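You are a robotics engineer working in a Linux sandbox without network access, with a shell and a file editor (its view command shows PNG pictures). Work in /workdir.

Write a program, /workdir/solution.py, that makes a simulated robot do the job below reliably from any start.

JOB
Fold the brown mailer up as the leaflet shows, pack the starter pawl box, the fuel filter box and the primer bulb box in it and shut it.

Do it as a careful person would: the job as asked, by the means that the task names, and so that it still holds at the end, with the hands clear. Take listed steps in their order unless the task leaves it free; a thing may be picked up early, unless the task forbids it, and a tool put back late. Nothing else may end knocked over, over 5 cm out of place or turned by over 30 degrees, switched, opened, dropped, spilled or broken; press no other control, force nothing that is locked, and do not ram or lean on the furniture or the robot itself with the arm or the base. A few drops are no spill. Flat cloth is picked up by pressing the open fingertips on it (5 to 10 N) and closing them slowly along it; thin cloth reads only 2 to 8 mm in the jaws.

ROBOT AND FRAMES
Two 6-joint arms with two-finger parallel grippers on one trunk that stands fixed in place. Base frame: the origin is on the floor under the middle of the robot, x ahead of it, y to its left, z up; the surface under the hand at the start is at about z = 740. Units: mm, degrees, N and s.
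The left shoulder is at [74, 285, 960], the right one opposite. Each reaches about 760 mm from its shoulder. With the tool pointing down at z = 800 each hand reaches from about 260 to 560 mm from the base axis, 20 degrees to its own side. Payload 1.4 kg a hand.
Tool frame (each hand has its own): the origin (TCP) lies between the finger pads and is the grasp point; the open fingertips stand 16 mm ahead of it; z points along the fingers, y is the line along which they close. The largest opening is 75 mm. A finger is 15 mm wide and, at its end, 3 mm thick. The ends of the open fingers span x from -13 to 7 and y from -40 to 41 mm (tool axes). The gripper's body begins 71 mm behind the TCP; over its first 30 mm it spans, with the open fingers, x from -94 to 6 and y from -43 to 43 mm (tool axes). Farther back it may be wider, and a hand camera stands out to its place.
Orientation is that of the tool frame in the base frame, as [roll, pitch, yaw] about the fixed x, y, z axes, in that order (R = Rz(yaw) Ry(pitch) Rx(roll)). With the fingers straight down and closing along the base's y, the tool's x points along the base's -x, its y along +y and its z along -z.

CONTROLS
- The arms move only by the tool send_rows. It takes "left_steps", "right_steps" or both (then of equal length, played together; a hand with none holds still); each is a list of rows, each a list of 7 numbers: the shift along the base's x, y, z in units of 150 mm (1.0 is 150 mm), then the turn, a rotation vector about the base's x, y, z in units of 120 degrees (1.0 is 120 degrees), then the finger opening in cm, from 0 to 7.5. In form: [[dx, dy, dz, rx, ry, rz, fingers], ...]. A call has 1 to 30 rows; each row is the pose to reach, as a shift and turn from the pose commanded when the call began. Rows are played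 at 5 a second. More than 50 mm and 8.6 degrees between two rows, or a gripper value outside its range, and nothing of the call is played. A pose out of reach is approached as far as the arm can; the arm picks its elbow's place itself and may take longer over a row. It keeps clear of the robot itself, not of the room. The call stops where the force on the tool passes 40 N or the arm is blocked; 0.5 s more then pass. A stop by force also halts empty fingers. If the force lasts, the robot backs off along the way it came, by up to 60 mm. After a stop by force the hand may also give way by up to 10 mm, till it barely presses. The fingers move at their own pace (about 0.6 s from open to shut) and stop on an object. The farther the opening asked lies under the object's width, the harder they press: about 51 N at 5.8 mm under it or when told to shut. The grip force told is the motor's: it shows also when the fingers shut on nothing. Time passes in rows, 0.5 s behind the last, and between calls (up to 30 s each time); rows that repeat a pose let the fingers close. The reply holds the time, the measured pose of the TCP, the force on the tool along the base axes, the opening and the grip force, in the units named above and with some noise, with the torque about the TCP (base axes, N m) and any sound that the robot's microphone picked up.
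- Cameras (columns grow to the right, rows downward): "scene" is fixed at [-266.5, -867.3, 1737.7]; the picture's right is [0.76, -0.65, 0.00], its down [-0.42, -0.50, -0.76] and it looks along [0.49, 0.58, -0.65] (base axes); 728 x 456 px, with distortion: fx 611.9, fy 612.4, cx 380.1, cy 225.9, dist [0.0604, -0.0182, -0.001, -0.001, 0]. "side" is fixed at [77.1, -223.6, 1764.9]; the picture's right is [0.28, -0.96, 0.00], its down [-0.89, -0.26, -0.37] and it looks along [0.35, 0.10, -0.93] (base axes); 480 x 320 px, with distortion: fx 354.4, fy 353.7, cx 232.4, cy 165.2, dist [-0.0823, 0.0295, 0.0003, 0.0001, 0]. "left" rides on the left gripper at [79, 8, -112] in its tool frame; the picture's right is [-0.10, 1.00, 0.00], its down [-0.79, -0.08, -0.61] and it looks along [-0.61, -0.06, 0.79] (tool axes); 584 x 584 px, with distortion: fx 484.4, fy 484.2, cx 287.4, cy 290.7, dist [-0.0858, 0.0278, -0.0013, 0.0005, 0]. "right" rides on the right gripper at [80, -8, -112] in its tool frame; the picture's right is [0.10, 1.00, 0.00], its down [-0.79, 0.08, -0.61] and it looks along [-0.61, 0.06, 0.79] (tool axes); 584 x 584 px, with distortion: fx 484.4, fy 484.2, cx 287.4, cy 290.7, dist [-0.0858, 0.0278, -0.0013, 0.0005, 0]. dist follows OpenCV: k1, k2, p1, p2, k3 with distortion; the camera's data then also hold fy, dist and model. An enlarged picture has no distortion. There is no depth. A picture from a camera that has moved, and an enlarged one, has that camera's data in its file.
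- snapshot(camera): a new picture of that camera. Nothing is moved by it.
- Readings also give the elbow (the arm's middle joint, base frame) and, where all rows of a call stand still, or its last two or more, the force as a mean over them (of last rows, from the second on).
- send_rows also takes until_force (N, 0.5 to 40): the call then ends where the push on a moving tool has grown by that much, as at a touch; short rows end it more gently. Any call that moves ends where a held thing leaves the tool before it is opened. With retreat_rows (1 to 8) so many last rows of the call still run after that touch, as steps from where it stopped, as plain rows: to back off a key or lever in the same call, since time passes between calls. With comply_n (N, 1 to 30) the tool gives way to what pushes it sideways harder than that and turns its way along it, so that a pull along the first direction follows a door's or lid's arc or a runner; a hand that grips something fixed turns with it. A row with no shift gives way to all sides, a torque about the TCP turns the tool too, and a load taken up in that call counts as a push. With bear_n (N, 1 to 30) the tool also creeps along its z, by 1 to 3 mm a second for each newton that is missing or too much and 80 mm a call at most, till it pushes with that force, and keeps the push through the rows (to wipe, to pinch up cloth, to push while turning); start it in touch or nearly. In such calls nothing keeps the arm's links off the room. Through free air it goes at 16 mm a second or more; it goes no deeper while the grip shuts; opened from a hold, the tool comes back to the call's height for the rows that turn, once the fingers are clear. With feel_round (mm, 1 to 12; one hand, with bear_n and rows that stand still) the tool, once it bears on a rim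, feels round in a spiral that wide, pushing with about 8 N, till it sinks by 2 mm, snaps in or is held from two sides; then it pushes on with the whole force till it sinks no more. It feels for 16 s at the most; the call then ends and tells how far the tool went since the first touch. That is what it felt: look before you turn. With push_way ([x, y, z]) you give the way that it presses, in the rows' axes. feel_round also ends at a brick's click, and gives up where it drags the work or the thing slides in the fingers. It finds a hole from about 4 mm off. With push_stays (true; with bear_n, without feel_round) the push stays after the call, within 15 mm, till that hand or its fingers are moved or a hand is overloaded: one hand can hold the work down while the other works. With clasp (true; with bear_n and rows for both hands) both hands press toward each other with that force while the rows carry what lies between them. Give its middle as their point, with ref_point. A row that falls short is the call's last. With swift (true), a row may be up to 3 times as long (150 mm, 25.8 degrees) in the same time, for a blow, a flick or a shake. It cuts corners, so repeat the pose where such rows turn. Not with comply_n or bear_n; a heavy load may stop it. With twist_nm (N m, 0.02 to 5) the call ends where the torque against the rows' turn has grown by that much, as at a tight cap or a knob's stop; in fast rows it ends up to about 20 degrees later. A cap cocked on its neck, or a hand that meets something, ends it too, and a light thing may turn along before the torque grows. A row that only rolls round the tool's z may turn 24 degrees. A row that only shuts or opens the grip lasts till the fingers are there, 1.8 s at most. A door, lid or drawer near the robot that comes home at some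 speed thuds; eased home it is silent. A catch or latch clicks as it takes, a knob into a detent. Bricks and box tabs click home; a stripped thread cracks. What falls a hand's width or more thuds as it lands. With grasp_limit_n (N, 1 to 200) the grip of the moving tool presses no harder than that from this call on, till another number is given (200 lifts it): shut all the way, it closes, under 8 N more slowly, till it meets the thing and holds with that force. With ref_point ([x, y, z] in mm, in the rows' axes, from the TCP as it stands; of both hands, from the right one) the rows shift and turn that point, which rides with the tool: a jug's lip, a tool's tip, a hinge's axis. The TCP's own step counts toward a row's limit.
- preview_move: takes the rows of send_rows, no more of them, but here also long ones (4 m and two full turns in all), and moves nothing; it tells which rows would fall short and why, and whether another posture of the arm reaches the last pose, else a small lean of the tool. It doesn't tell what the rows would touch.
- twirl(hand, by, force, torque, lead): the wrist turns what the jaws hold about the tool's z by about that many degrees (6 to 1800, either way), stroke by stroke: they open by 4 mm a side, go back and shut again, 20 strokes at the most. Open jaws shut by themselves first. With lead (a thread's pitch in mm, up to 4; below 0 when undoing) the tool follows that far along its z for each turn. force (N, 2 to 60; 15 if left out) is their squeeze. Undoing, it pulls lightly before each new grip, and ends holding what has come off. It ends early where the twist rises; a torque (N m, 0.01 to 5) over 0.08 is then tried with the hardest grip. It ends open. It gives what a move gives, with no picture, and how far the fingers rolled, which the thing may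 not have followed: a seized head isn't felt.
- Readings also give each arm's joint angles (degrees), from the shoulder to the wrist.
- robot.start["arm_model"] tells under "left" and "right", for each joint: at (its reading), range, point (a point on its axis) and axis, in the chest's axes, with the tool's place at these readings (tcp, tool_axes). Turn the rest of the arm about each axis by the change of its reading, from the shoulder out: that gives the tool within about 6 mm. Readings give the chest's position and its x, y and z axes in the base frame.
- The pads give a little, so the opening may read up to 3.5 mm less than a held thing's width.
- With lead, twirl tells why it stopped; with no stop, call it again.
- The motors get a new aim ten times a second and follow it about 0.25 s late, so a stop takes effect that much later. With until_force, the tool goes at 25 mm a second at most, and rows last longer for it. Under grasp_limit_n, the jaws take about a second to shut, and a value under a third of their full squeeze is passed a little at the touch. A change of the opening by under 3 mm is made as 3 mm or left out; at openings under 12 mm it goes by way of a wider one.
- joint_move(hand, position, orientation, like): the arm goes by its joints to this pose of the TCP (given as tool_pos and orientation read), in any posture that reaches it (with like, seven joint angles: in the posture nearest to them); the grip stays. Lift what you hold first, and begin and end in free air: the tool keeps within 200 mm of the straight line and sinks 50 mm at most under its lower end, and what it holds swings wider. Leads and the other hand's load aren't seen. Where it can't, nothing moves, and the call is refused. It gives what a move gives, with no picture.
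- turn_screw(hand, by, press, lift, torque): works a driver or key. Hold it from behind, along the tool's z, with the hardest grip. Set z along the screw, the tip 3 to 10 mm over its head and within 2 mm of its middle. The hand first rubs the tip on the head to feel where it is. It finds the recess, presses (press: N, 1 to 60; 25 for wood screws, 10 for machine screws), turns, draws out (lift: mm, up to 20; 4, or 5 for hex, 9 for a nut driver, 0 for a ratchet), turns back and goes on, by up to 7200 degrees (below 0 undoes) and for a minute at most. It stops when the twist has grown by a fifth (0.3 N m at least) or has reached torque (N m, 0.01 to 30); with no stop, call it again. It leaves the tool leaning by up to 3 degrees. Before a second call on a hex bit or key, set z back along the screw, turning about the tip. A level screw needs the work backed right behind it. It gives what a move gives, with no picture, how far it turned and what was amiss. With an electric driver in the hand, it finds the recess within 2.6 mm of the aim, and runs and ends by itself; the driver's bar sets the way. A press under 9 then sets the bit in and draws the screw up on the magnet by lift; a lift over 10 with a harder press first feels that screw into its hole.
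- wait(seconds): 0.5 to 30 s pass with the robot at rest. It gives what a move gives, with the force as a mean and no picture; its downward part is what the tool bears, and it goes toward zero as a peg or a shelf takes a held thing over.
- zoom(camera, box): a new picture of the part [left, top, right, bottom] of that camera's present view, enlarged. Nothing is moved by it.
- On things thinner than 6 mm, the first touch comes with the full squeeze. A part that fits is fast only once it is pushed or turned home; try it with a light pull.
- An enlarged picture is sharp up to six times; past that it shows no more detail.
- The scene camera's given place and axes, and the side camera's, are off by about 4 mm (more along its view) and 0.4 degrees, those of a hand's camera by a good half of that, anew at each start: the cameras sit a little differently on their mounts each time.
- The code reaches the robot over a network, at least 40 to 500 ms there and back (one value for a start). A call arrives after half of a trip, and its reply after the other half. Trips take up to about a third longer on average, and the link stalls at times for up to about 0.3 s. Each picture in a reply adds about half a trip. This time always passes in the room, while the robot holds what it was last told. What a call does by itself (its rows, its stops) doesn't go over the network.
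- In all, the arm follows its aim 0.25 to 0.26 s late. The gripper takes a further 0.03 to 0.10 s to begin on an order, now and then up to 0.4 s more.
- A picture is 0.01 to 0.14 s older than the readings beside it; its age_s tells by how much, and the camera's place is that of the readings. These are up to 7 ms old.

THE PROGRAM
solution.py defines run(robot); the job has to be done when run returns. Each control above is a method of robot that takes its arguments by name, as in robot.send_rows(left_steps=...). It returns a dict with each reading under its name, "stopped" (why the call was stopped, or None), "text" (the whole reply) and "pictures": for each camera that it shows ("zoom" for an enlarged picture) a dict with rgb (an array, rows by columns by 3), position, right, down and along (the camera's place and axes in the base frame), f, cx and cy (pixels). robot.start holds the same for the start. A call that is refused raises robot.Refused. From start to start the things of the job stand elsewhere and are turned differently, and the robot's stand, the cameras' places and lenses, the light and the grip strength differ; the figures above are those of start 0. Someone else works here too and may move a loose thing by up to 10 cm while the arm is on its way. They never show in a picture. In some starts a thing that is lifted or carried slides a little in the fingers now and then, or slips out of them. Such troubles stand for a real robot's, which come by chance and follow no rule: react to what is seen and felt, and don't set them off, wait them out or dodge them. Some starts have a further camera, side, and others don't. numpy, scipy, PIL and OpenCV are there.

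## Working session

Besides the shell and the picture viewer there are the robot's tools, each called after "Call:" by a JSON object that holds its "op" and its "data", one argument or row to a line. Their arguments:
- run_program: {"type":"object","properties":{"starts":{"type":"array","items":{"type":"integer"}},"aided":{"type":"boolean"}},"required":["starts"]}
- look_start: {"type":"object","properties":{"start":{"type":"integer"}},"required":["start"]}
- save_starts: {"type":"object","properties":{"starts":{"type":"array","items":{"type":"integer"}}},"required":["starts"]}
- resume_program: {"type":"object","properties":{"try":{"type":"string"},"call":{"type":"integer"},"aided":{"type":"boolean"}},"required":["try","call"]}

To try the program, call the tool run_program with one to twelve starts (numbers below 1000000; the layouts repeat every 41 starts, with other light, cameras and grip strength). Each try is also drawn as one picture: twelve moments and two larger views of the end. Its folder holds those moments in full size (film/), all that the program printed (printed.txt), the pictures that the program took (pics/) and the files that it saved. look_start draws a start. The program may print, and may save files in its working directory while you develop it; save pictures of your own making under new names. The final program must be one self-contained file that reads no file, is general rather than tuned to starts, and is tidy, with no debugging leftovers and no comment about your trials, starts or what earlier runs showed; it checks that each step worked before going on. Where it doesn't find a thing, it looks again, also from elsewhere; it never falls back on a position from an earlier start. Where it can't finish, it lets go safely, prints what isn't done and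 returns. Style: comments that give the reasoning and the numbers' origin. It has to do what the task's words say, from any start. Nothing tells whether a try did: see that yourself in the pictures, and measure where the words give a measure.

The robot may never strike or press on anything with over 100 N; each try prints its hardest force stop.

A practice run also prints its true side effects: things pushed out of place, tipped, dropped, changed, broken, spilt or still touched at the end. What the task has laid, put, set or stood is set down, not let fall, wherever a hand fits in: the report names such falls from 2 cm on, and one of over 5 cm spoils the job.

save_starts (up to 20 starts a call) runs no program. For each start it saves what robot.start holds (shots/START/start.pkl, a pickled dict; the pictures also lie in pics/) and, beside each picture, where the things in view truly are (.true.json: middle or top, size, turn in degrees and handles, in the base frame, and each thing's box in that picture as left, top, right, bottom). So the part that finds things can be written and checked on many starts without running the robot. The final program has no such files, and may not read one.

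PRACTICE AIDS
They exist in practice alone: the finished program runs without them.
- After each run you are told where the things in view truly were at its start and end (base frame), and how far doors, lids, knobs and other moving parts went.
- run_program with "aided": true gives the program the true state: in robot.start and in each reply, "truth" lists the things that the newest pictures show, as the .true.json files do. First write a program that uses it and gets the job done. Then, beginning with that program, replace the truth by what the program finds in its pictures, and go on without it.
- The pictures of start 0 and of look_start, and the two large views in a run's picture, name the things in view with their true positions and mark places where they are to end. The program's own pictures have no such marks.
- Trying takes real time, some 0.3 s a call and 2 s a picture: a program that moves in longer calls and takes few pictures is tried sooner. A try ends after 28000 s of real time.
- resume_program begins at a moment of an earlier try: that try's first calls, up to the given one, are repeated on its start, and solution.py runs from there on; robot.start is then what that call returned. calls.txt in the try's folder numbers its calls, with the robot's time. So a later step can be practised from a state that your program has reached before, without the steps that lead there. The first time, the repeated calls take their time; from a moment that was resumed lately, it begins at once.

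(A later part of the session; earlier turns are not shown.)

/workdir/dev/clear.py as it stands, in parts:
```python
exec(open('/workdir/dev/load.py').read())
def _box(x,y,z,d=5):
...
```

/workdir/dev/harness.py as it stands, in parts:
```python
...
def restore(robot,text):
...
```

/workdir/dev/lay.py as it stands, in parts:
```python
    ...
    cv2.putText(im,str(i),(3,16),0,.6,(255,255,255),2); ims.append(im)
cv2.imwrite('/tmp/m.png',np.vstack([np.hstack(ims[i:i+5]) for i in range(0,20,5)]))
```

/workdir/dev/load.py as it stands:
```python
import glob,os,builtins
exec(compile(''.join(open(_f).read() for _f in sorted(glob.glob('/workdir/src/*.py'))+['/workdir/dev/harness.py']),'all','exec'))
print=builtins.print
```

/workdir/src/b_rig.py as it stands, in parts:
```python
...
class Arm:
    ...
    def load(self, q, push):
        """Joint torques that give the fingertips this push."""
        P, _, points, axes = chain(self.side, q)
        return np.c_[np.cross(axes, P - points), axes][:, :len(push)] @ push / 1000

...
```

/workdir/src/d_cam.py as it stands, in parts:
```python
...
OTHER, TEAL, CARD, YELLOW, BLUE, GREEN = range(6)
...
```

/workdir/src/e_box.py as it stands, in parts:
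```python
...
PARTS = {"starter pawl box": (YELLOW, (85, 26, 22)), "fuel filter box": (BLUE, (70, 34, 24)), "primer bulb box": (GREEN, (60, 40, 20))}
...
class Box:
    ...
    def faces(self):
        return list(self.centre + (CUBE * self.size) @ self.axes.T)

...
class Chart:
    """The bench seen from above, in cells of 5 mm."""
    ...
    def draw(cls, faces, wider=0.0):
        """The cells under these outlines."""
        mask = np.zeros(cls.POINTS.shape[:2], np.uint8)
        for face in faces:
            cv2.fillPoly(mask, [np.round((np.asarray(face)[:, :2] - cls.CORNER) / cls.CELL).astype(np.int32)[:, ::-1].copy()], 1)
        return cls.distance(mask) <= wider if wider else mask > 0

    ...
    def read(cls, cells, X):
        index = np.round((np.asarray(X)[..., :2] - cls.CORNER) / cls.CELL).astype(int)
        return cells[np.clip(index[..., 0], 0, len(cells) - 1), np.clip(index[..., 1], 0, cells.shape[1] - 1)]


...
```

```bash
cd /workdir; for d in $(ls -d runs/* | tail -12); do echo "== $d"; grep -v travel $d/log.txt | cut -c1-250; done
```

```text
== runs/082_start41
blank [ 355. -190.  250.]
calibrated [ 362.4 -188.6  248.5] lrrlrlr [0.6 0.7 1.3 0.9 0.8 0.6 1.1]
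calibrated [ 364.9 -188.2  248.5] lrrlrlrlllllllrrrrrrr [0.8 1.1 1.7 1.  1.4 0.4 1.3 0.9 0.9 1.8 1.6 1.2 1.4 0.8 1.  1.  1.1 1.4 0.7 1.7 1.2]
cpu 9.162700431 clock 96.7
left [ 0.5  0.1  0.  -2.6 -1.   0.5  0.2  0.2  1.3 -0.1 -0.9  0.   0.1  0.1  0.5  0.8  0.7 -1.3  1.1 -1.5 -0.1  0.  -0. ]
right [-0.3 -0.1  0.3 -3.1  1.3 -0.3 -1.8 -0.4  1.3 -0.  -1.1  0.   0.1  0.1  0.5  0.9  0.7  3.2  1.4  0.5  0.1 -0.1  0.1]
starter pawl box [302.5 104.1 751. ] 69.8521568134905 0.06755122
fuel filter box [533.8  61.1 752. ] 7.449952311731517 0.103151195
primer bulb box [ 564.  -468.9  750. ] 37.90692211964206 0.23072699
CHECKPOINT stock clock 96.7 calls 53
== runs/082_start42
blank [ 430. -125.  250.]
calibrated [ 438.8 -121.   248.1] lrrlrlr [1.3 1.2 0.6 1.  0.9 0.7 1.1]
calibrated [ 441.5 -121.   248.3] lrrlrlrlllllllrrrrrrr [ 2.5  1.3  1.   1.9  0.8  1.7  1.1  2.   1.9 70.7  3.9  1.7  3.2  2.7  1.4  0.9  1.5  1.3  1.2  1.3  1.5]
cpu 7.921423364 clock 95.1
left [-0.4  0.4 -0.5 -2.7 -0.4 -2.3 -4.6  3.3 -2.8  0.2 -1.1 -0.  -0.   0.1  0.5  0.9  0.6  0.4 -0.9  1.6  0.1  0.  -0.1]
right [-0.3  0.4  0.1 -1.5  1.4  0.5  2.8 -3.3  0.6 -0.1 -1.1 -0.   0.   0.1  0.5  0.9  0.7 -1.6  1.1  1.9 -0.2 -0.1 -0. ]
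starter pawl box [467.8 237.5 751. ] 51.34208666942368 0.16310176
fuel filter box [369.1 200.5 752. ] 75.16643290469533 0.14780973
primer bulb box [ 488.2 -470.3  750. ] 18.752788144933263 0.2231276
CHECKPOINT stock clock 95.1 calls 53
== runs/082_start44
blank [ 445. -215.  300.]
calibrated [ 446.  -223.2  301.6] lrrlrlr [0.6 0.6 0.7 0.7 1.  0.5 1.2]
calibrated [ 447.9 -224.5  301.7] lrrlrlrlllllllrrrrrrr [0.3 0.8 1.6 0.7 0.8 1.3 1.3 0.9 1.8 0.7 1.4 1.4 0.6 2.6 1.1 1.8 1.5 0.7 1.1 2.4 1.3]
cpu 7.773327988 clock 106.2
left [-0.   0.2 -0.3 -2.4 -0.2  1.  -1.3 -0.3  0.2 -0.1 -0.9  0.   0.   0.1  0.5  0.8  0.7  2.  -1.   1.5  0.2  0.1 -0. ]
right [-0.1  0.3 -0.3 -1.9  0.  -0.6  0.1  0.8  0.3  0.1 -1.   0.   0.1  0.1  0.5  0.8  0.7  1.6  0.4 -1.4  0.1  0.1 -0. ]
starter pawl box [500.1 196.9 751. ] 109.83910651444198 0.058656983
fuel filter box [404.4 303.3 752. ] 115.7203780893481 0.09416616
primer bulb box [ 607.  -518.4  750. ] 113.10585285116242 0.27235007
CHECKPOINT stock clock 106.2 calls 53
== runs/082_start45
blank [ 270. -175.  260.]
calibrated [ 268.6 -170.5  257.9] rrrlrlr [1.3 0.3 1.7 0.8 0.7 0.6 1.1]
calibrated [ 268.7 -170.3  257.6] rrrlrlrlllllllrrrrrrr [1.4 0.6 1.5 1.2 0.9 0.5 1.5 0.7 1.5 1.8 1.2 1.1 0.8 1.2 1.2 1.  1.2 1.6 1.6 1.1 2. ]
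cpu 7.9792977 clock 91.0
left [-0.5  0.1 -0.  -2.3  1.3  2.2 -7.  -2.   0.4 -0.1 -1.1  0.   0.1  0.1  0.5  0.9  0.7 -0.4 -1.3  4.6  0.  -0.1 -0.1]
right [-0.5  0.2  0.2  1.1  0.9 -2.1  6.9  1.9 -2.3 -0.1 -1.2 -0.   0.1  0.1  0.5  0.8  0.7  1.   0.   0.4  0.1  0.2 -0.1]
starter pawl box [410.3  63.8 751. ] 68.9116997960084 0.049572017
fuel filter box [284.6 246.5 752. ] 57.3120888255586 0.04864932
primer bulb box [ 462.5 -576.5  750. ] 15.912914336963919 0.22067899
CHECKPOINT stock clock 91.0 calls 52
== runs/082_start46
blank [360. -80. 230.]
calibrated [354.  -77.4 233. ] lrrlrlr [0.6 1.  1.  0.9 0.6 0.5 1. ]
calibrated [353.5 -77.  233.3] lrrlrlrlllllllrrrrrrr [ 1.7  1.1  1.5  1.8  1.7  1.4  0.9  2.8 71.9 47.1  1.5  3.4  1.2  1.9  1.1  1.3  1.2  1.4  1.1  0.6  0.8]
cpu 8.354160236999999 clock 104.4
left [ 0.5  0.9 -1.4  5.4 -0.3  0.5  6.4  2.3 -4.4  0.1 -1.1 -0.   0.1  0.1  0.8  0.7  0.8  0.4 -0.8 -0.5  0.1  0.  -0.1]
right [ 0.3  0.   0.4 -1.2  1.6 -2.5 -6.1 -2.5 -0.1  0.1 -1.1 -0.   0.   0.1  0.6  0.9  0.7 -0.3 -1.4 -1.8  0.   0.1 -0.1]
starter pawl box [643.1  91.4 751. ] 167.22297362186168 0.09293933
fuel filter box [276.5 223.7 752. ] 69.98449575367249 0.089676574
primer bulb box [ 517.3 -354.5  750. ] 23.52808536041109 0.17677109
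CHECKPOINT stock clock 104.4 calls 53
== runs/082_start47
blank [ 400. -275.   45.]
calibrated [ 396.7 -266.2   46.1] rlrrlrlr [1.1 0.8 1.  1.1 0.9 0.9 0.7 0.8]
calibrated [ 397.2 -264.5   46.3] rlrrlrlrlllllllrrrrrrr [1.3 1.  1.3 1.  0.9 0.7 1.5 1.  1.2 1.4 1.7 1.4 1.6 1.5 2.2 1.3 1.5 1.3 0.6 2.4 1.6 1. ]
cpu 9.437220757 clock 97.5
left [ 0.8 -0.  -0.4  1.4 -3.5  3.2  3.5  1.7 -1.7  0.1 -0.6 -0.   0.1  0.1  0.5  0.8  0.7 -0.5  0.6  0.3  0.   0.2 -0.2]
right [-0.3  0.2  0.4 -0.9  0.8  1.7 -3.8 -2.4  0.8 -0.  -1.1  0.   0.1  0.1  0.5  0.8  0.7  1.   0.8  0.4  0.3  0.2  0.1]
starter pawl box [323.2  56.8 751. ] 82.74381560479081 0.070110895
fuel filter box [483.3  41.5 752. ] 91.42114399029015 0.13319813
primer bulb box [   0.1 -569.   750. ] 73.11963458559808 0.08852823
CHECKPOINT stock clock 97.5 calls 53
== runs/082_start48
blank [450.  30. 240.]
calibrated [442.   27.9 238.3] lrlrlrlr [0.3 1.  1.4 0.6 0.6 0.4 0.7 0.9]
calibrated [440.8  27.3 238.2] lrlrlrlrlllllllrrrrrrr [0.7 0.9 1.7 1.  1.4 0.9 0.8 1.1 1.8 2.9 1.6 0.8 1.1 1.4 2.2 1.5 1.2 1.1 1.1 1.2 1.7 0.5]
cpu 7.871045484000001 clock 101.2
left [ 0.5  0.3 -0.1  2.2 -1.1  2.2  6.6 -1.3 -3.2 -0.2 -1.1 -0.   0.1  0.1  0.5  0.7  0.7  0.8 -1.2  1.9  0.1  0.   0. ]
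right [ 0.6  0.5 -0.3 -1.1 -1.1 -2.3 -5.7  1.5 -0.7 -0.  -1.3 -0.   0.   0.1  0.5  0.8  0.7 -0.8  0.8 -1.5  0.   0.2 -0. ]
starter pawl box [671.4 148.7 751. ] 73.63762049795884 0.08152949
fuel filter box [665.8 281.6 752. ] 134.74583110208403 0.11239492
primer bulb box [ 403.3 -429.5  750. ] 53.905494535817745 0.15364304
CHECKPOINT stock clock 101.2 calls 53
== runs/082_start49
blank [ 495. -165.   75.]
calibrated [ 501.2 -155.9   72.4] lrrlrlr [1.4 0.6 0.7 1.  0.6 1.  1.8]
calibrated [ 504.2 -154.8   72.3] lrrlrlrlllllllrrrrrrr [1.4 0.6 0.9 1.1 0.9 1.4 1.7 1.2 1.6 3.3 1.7 3.2 0.8 1.7 1.2 1.1 1.5 1.3 1.7 1.5 0.6]
cpu 9.849816556 clock 98.7
left [-0.6  0.8 -0.6 -2.7 -0.9  0.6 -5.6  1.4  0.8 -0.  -1.   0.   0.   0.1  0.5  0.9  0.7  1.  -0.1  0.4  0.2  0.1 -0.1]
right [-0.3  0.2  0.1  0.2 -0.7  2.1  3.4 -1.8 -1.1 -0.1 -1.3  0.   0.1  0.1  0.5  0.8  0.7 -0.4 -0.8 -0.5  0.1 -0.  -0.1]
starter pawl box [505.4 178.5 751. ] 50.427402171845955 0.0706687
fuel filter box [416.7 213.1 752. ] 94.16270521666722 0.090481445
primer bulb box [ 379.7 -438.8  750. ] 2.702154805490926 0.15811448
CHECKPOINT stock clock 98.7 calls 53
== runs/082_start50
blank [ 445. -170.   80.]
calibrated [ 443.6 -168.7   80.2] lrrlrlr [1.3 0.9 1.  0.7 0.6 0.8 0.9]
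calibrated [ 443.7 -168.4   80.4] lrrlrlrlllllllrrrrrrr [ 2.   1.3  0.9  1.5  1.3  0.6  1.4  1.5 28.8  3.   4.9  1.3  1.6  1.7  1.7  1.2  1.2  1.1  0.9  1.1  1.6]
cpu 8.294119565 clock 105.9
left [-1.1  0.  -0.1 -4.   1.2  2.7 -9.3 -0.8 -2.4  0.  -1.3  0.   0.   0.1  0.6  0.9  0.7 -2.  -0.4  1.6  0.1  0.   0.2]
right [-0.4  0.2  0.1  1.4  0.9 -1.6  9.2  0.7 -1.6 -0.  -1.  -0.   0.   0.1  0.6  1.   0.7 -0.3  3.5 -0.3 -0.  -0.2  0. ]
starter pawl box [243.3 218.  751. ] 114.95884853495606 0.029801086
fuel filter box [542.9 246.4 752. ] 154.7742774269832 0.16050424
primer bulb box [ 331.3 -475.8  750. ] 30.586680564980345 0.18818136
CHECKPOINT stock clock 105.9 calls 52
== runs/082_start51
blank [515.  80.  70.]
calibrated [514.5  75.4  70.1] lrlrlrlr [1.4 0.7 0.4 0.5 1.2 0.9 1.4 0.7]
calibrated [514.6  74.2  70.1] lrlrlrlrlllllllrrrrrrr [1.4 0.6 0.3 0.6 0.7 0.9 0.7 0.7 0.8 1.2 1.5 3.2 1.2 1.2 0.9 1.2 1.2 0.9 1.  1.5 1.3 1.2]
cpu 7.454874434 clock 79.7
left [-0.6  0.4 -0.3 -2.5  1.3 -0.5 -5.8  0.5  1.  -0.1 -1.1 -0.   0.1  0.1  0.5  0.9  0.7  2.8  1.8 -0.6 -0.1 -0.2  0. ]
right [-0.2  0.1 -0.4  0.6  0.3  1.   5.8 -0.  -2.2  0.1 -0.8  0.   0.   0.1  0.5  1.   0.7 -2.5 -2.4  4.8  0.2 -0.  -0. ]
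starter pawl box [405.1 372.4 751. ] 134.1028269613307 0.056429453
fuel filter box [291.6 341.1 752. ] 121.67018734423345 0.059587486
primer bulb box [ 259.5 -257.6  750. ] 103.27742588942567 0.08569699
CHECKPOINT stock clock 79.7 calls 52
== runs/082_start52
blank [ 435. -150.  310.]
calibrated [ 420.2 -150.8  310.5] lrrlrlr [0.5 0.8 1.1 1.  0.7 0.6 1.4]
calibrated [ 417.8 -152.   310.4] lrrlrlrlllllllrrrrrrr [ 0.6  1.   1.7  1.2  1.5  1.   1.1  0.9  0.5  1.2  1.2  1.   0.8  1.2  1.6  1.1  1.5 16.9 41.2  1.4  2.2]
cpu 8.140098254 clock 112.4
left [-0.5  0.1  0.1  0.1  0.1 -2.6 -4.2  1.5 -1.1 -0.1 -1.   0.   0.   0.1  0.5  0.8  0.7 -1.3 -0.5  0.5  0.   0.1 -0. ]
right [-0.2  0.5  0.1  3.9 -0.4  0.2  6.  -1.1 -3.4  0.4 -1.3  0.   0.1  0.1  0.6  0.9  0.7  2.4 -0.5 -2.5 -0.2 -0.1  0. ]
starter pawl box [496.6 227.6 751. ] 157.85962234394725 0.0522572
fuel filter box [682.  102.8 752. ] 57.077964479522066 0.1227294
primer bulb box [ 645.6 -373.9  750. ] 125.8263596985501 0.20990057
CHECKPOINT stock clock 112.4 calls 52
== runs/082_start53
blank [390. -85. 325.]
calibrated [387.4 -89.8 325.1] lrlrlrlr [0.6 0.9 0.8 0.3 0.8 0.8 0.7 0.9]
calibrated [387.5 -91.4 325.1] lrlrlrlrlllllllrrrrrrr [0.8 1.  0.6 0.8 0.9 1.4 0.9 1.  1.8 2.6 0.9 1.1 1.1 1.5 1.5 1.2 1.1 1.1 0.7 0.5 0.9 0.6]
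cpu 7.645372406999999 clock 86.6
left [-0.4  0.  -0.2 -2.   2.2 -2.6 -3.9  0.3 -1.1 -0.1 -1.1  0.   0.1  0.1  0.5  0.8  0.7 -2.4  0.2  3.  -0.1  0.  -0. ]
right [-0.1  0.1  0.1 -0.8  0.6  2.6  3.8  0.2 -1.5  0.  -1.1  0.   0.   0.1  0.5  0.9  0.7  2.2  1.5  4.1  0.   0.   0. ]
starter pawl box [297.3 169.9 751. ] 108.07843479309653 0.04484324
fuel filter box [395.1 298.1 752. ] 65.1125287416669 0.089901
primer bulb box [ 473.  -315.8  750. ] 78.25616158239966 0.21197867
CHECKPOINT stock clock 86.6 calls 53
```

```bash
cd /workdir; cat >> dev/load.py <<'E'
def load_job(prefix,tag):
    d=sorted(glob.glob(f'/workdir/runs/{prefix}*'))[0]; L=pickle.load(open(d+'/rec.pkl','rb'))
    n=int([l for l in open(d+'/log.txt') if l.startswith('CHECKPOINT '+tag+' ')][0].split()[-1])
    class R: start=[r for _,k,r in L[:n+1] if 'left_tool_pos' in r][-1]
    return restore(R,open(f'{d}/state_{tag}.txt').read())
def chart_picture(j,extra=()):
    b=j.bench; im=np.zeros((*b.inland.shape,3),np.uint8); im[b.inland>0]=(120,120,0); im[b.free==0]=(255,255,255)
    for cells,col in extra: im[cells]=im[cells]//2+np.array(col,np.uint8)//2
    im[Chart.draw(j.mailer.faces())]=(60,120,180)
    for k,x in j.boxes.items(): im[Chart.draw(x.faces())]={YELLOW:(0,255,255),BLUE:(255,0,0),GREEN:(0,255,0)}[PARTS[k][0]]
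    return im[::-1,::-1].copy()
E
cat > /tmp/t3.py <<'E'
exec(open('/workdir/dev/load.py').read())
ims=[]
for s in (41,42,44,45,46,47,48,49,50,51,52,53):
    j=load_job(f'082_start{s}','stock'); im=chart_picture(j); cv2.putText(im,str(s),(3,16),0,.6,(0,0,255),2); ims.append(im)
pics=sorted(glob.glob('/workdir/runs/082_start53/pics/*.png')); print([os.path.basename(p) for p in pics][:22])
row=[cv2.resize(cv2.imread(p),(360,360)) for p in (pics[6],pics[8],pics[14],pics[15])]
cv2.imwrite('/tmp/m.png',np.vstack([np.hstack(ims[i:i+4]) for i in range(0,12,4)]+[np.hstack(row)]))
E
python3 /tmp/t3.py
```

```text
['000_left.png', '000_right.png', '000_scene.png', '000_side.png', '004_left.png', '005_right.png', '008_left.png', '009_right.png', '012_left.png', '013_right.png', '015_left.png', '016_right.png', '019_left.png', '020_right.png', '022_left.png', '023_right.png', '024_scene.png', '027_left.png', '029_left.png', '032_left.png', '034_left.png', '037_left.png']
```

View /tmp/m.png

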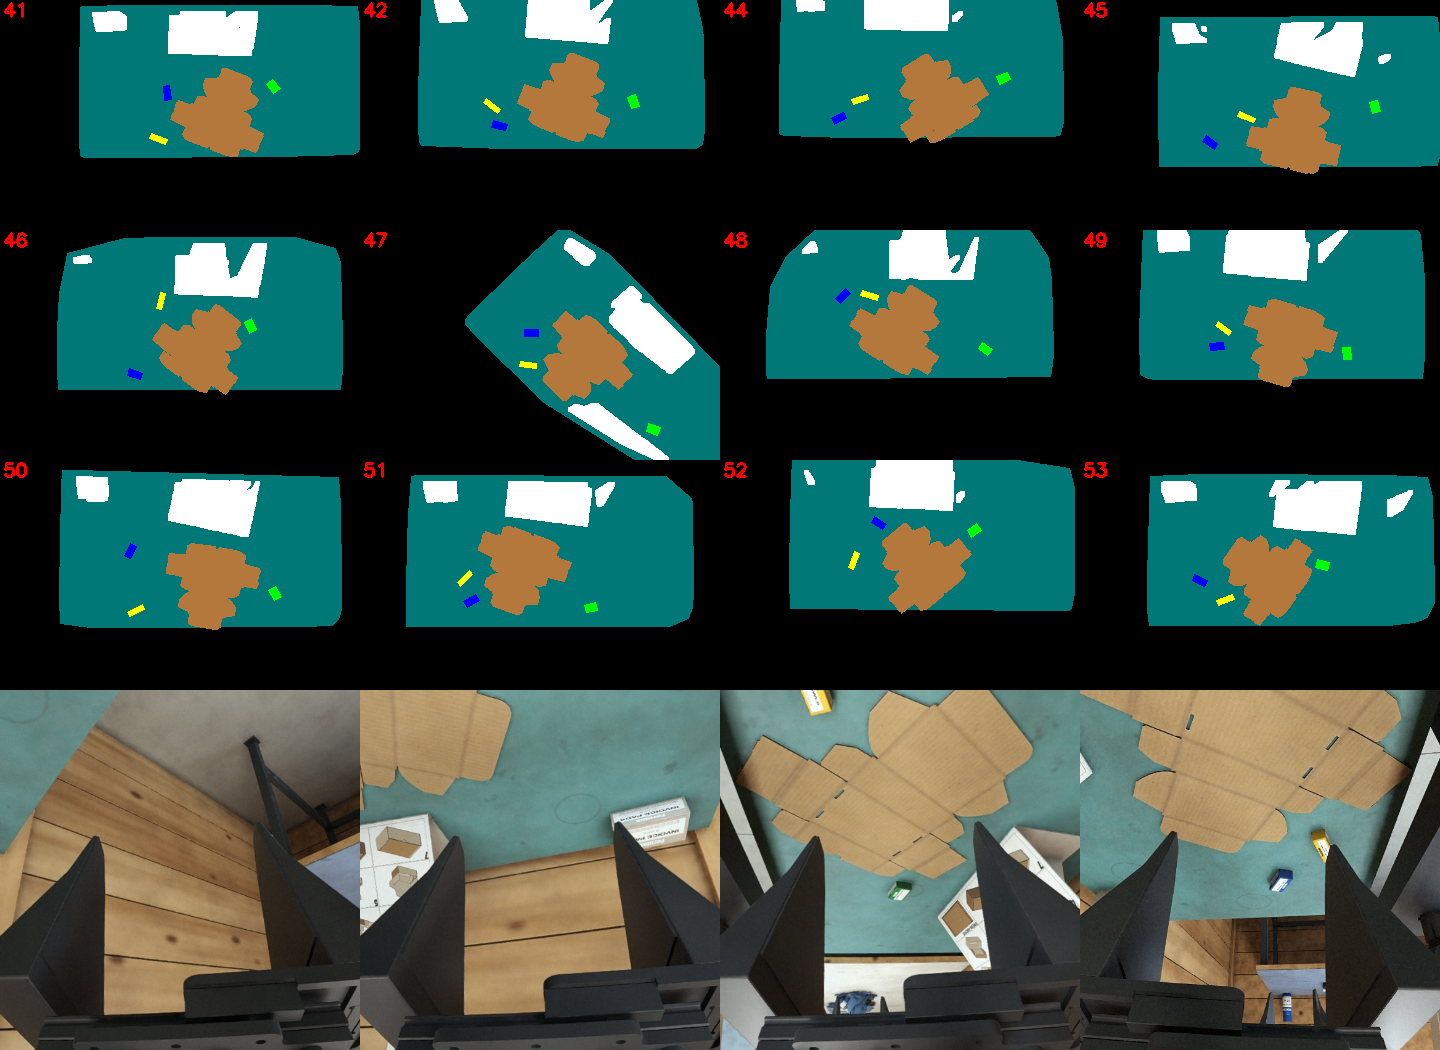

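```bash
cd /workdir; for r in 052 056 062 068 069 070 077 080; do echo "=== $r"; awk '/^def experiment/{p=1} p' runs/${r}_start2/solution.py | grep -v '^STATE' | cut -c1-230; done; grep -h "clock" runs/0{52,56,62,68,69,70,77}_start2/log.txt
```

```text
=== 052
def experiment(robot,j,g,m):
    j.hold_wall('right'); j.fold_ear('left','back'); j.fold_ear('left','front'); j.park('left')
    j.let_go('right'); j.park('right'); m.angles['front']=83; robot.snapshot(camera='side')
    j.hold_wall('left'); j.fold_ear('right','back'); j.fold_ear('right','front'); dump(j,'ears')
    j.raise_side('right'); j.let_go('left');  m.angles['front']=83
    robot.snapshot(camera='side'); dump(j,'raised')
    j.hold_ear('left'); robot.snapshot(camera='left')
    j.roll_side('right'); robot.snapshot(camera='right')
    j.park('right'); j.let_go('left'); j.park('left'); look(j,'end')
    dump(j,'sideR')
=== 056
def experiment(robot,j,g,m):
    j.park('left'); look(j,'begin'); j.hold_wall('right'); j.hold_lid('left'); j.let_go('right'); look(j,'held')
    dump(j,'lid')
    j.roll_side('right'); robot.snapshot(camera='right')
    j.park('right'); j.let_go('left'); j.park('left'); look(j,'end')
    dump(j,'sideR')
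=== 062
def experiment(robot,j,g,m):
    j.roll_side('right'); dump(j,'near')
    name='right'; c=Crease(m,'outerR',-24)
    def t(tag): say(j,tag+f' G{g.reply["right_grip_force"]}',name)
    g.move(right=Step(c.at(-4,30),opening=0),grasp_limit_n=45,pause=5); t('pinched')
    dump(j,'pinched')
    g.move(right=Step(opening=0),grasp_limit_n=6,pause=3); t('light')
    for f in (5,10,15,20):
        g.move(right=Step(c.at(-4,28),push=-f*UP),speed=8,pause=1); t(f'down {f}')
    robot.snapshot(camera='right')
    g.move(right=[Step(c.at(-4,24)),Step(opening=24)],pause=2); t('released')
    dump(j,'sideR')
=== 068
def experiment(robot,j,g,m):
    j.lock_side('right'); say(j,'locked'); dump(j,'sideR')
    j.hold_wall('right'); j.let_go('left'); look(j,'changed')
    j.raise_side('left'); j.roll_side('left'); dump(j,'nearL'); j.lock_side('left'); j.park('left'); j.let_go('right',40); j.park('right'); look(j,'end')
    peek(j,j.mailer.at(0,0,30),80,'scene')
    dump(j,'tray')
=== 069
def experiment(robot,j,g,m):
    j.lock_side('left'); j.park('left'); j.let_go('right',40); j.park('right'); look(j,'end')
    peek(j,j.mailer.at(0,0,30),80,'scene')
    dump(j,'tray')
=== 070
def experiment(robot,j,g,m):
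    m.angles.update(back=89,lid=-3)
    j.boxes={'starter pawl box':Box(308,466,105,SIZES['starter pawl box']),'fuel filter box':Box(418,472,-103,SIZES['fuel filter box']),'primer bulb box':Box(212,-384,-133,SIZES['primer bulb box'])}
    for name,key,aside,tilt in(('left','fuel filter box',-49,-9),('left','starter pawl box',-3,0),('right','primer bulb box',46,9)):
        b=j.boxes[key]; arm=g.arms[name]
        def merit(c):
            q=arm.model.joints(*b.grip(*c)); return -99 if q is None else min(margin(q),body_clearance(arm.side,q))
        print([merit((37,e)) for e in(1,-1)])
        end=max((1,-1),key=lambda e:merit((37,e)))
        if merit((37,end))<5:
            c=max(((p,e) for p in(0,-10,-20) for e in(1,-1)),key=merit); print(c,merit(c)); j.pick(name,key,*c)
            b=Box(400,-430,-20,SIZES[key]); P,R=b.grip(c[0],-1)
            g.move(**{name:[Step(P+30*UP,R),Step(P)]},speed=25); g.move(**{name:[Step(opening=66),Step(),Step(),Step(P+60*UP)]}); j.boxes[key]=b; end=-1
        j.pick(name,key,37,end); j.pack(name,key,SIZES[key],aside,tilt)
        if key[0]!='f': j.park(name)
        look(j); bx(j)
    dump(j,'packed'); peek2=robot.zoom(camera='side',box=[130,90,250,190]); m=j.mailer
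    j.hold_wall('left'); j.fold_wing('right'); look(j); j.hold_wall('right',True); j.let_go('left',40); j.fold_wing('left'); look(j); dump(j,'wings')
    j.fold_tuck('left'); look(j); dump(j,'tuck'); robot.zoom(camera='side',box=[130,90,250,190])
=== 077
def experiment(robot,j,g,m):
    j.hold_wall('left'); j.fold_wing('right'); j.let_go('left',40); j.hold_wall('right',True); j.fold_wing('left'); dump(j,'wings')
    j.fold_tuck('left'); dump(j,'tuck'); j.catch_tuck('left'); j.let_go('right',30); j.park('right'); say(j,'free','left'); robot.zoom(camera='side',box=[130,90,250,190]); dump(j,'hooked')
    j.close_lid('left'); j.park('left'); look(j); robot.zoom(camera='side',box=[130,90,250,190]); g.take(robot.wait(seconds=20)); look(j)
=== 080
def experiment(robot,j,g,m):
    j.catch_tuck('left'); j.let_go('right',30); j.park('right'); say(j,'free','left')
    j.close_lid('left'); j.park('left'); look(j); robot.zoom(camera='side',box=[130,90,250,190]); g.take(robot.wait(seconds=20)); look(j)
CHECKPOINT ears clock 458.1 calls 57
CHECKPOINT raised clock 481.7 calls 71
CHECKPOINT sideR clock 530.4 calls 94
CHECKPOINT lid clock 521.2 calls 16
CHECKPOINT sideR clock 559.5 calls 34
CHECKPOINT near clock 540.1 calls 10
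CHECKPOINT pinched clock 542.3 calls 11
CHECKPOINT sideR clock 552.9 calls 18
CHECKPOINT sideR clock 552.8 calls 7
CHECKPOINT nearL clock 606.6 calls 34
CHECKPOINT tray clock 634.0 calls 46
CHECKPOINT tray clock 636.1 calls 15
CHECKPOINT packed clock 755.7 calls 60
CHECKPOINT wings clock 829.5 calls 100
CHECKPOINT tuck clock 869.4 calls 122
CHECKPOINT wings clock 854.1 calls 48
CHECKPOINT tuck clock 875.0 calls 61
CHECKPOINT hooked clock 893.0 calls 71
clock: 902.6
```

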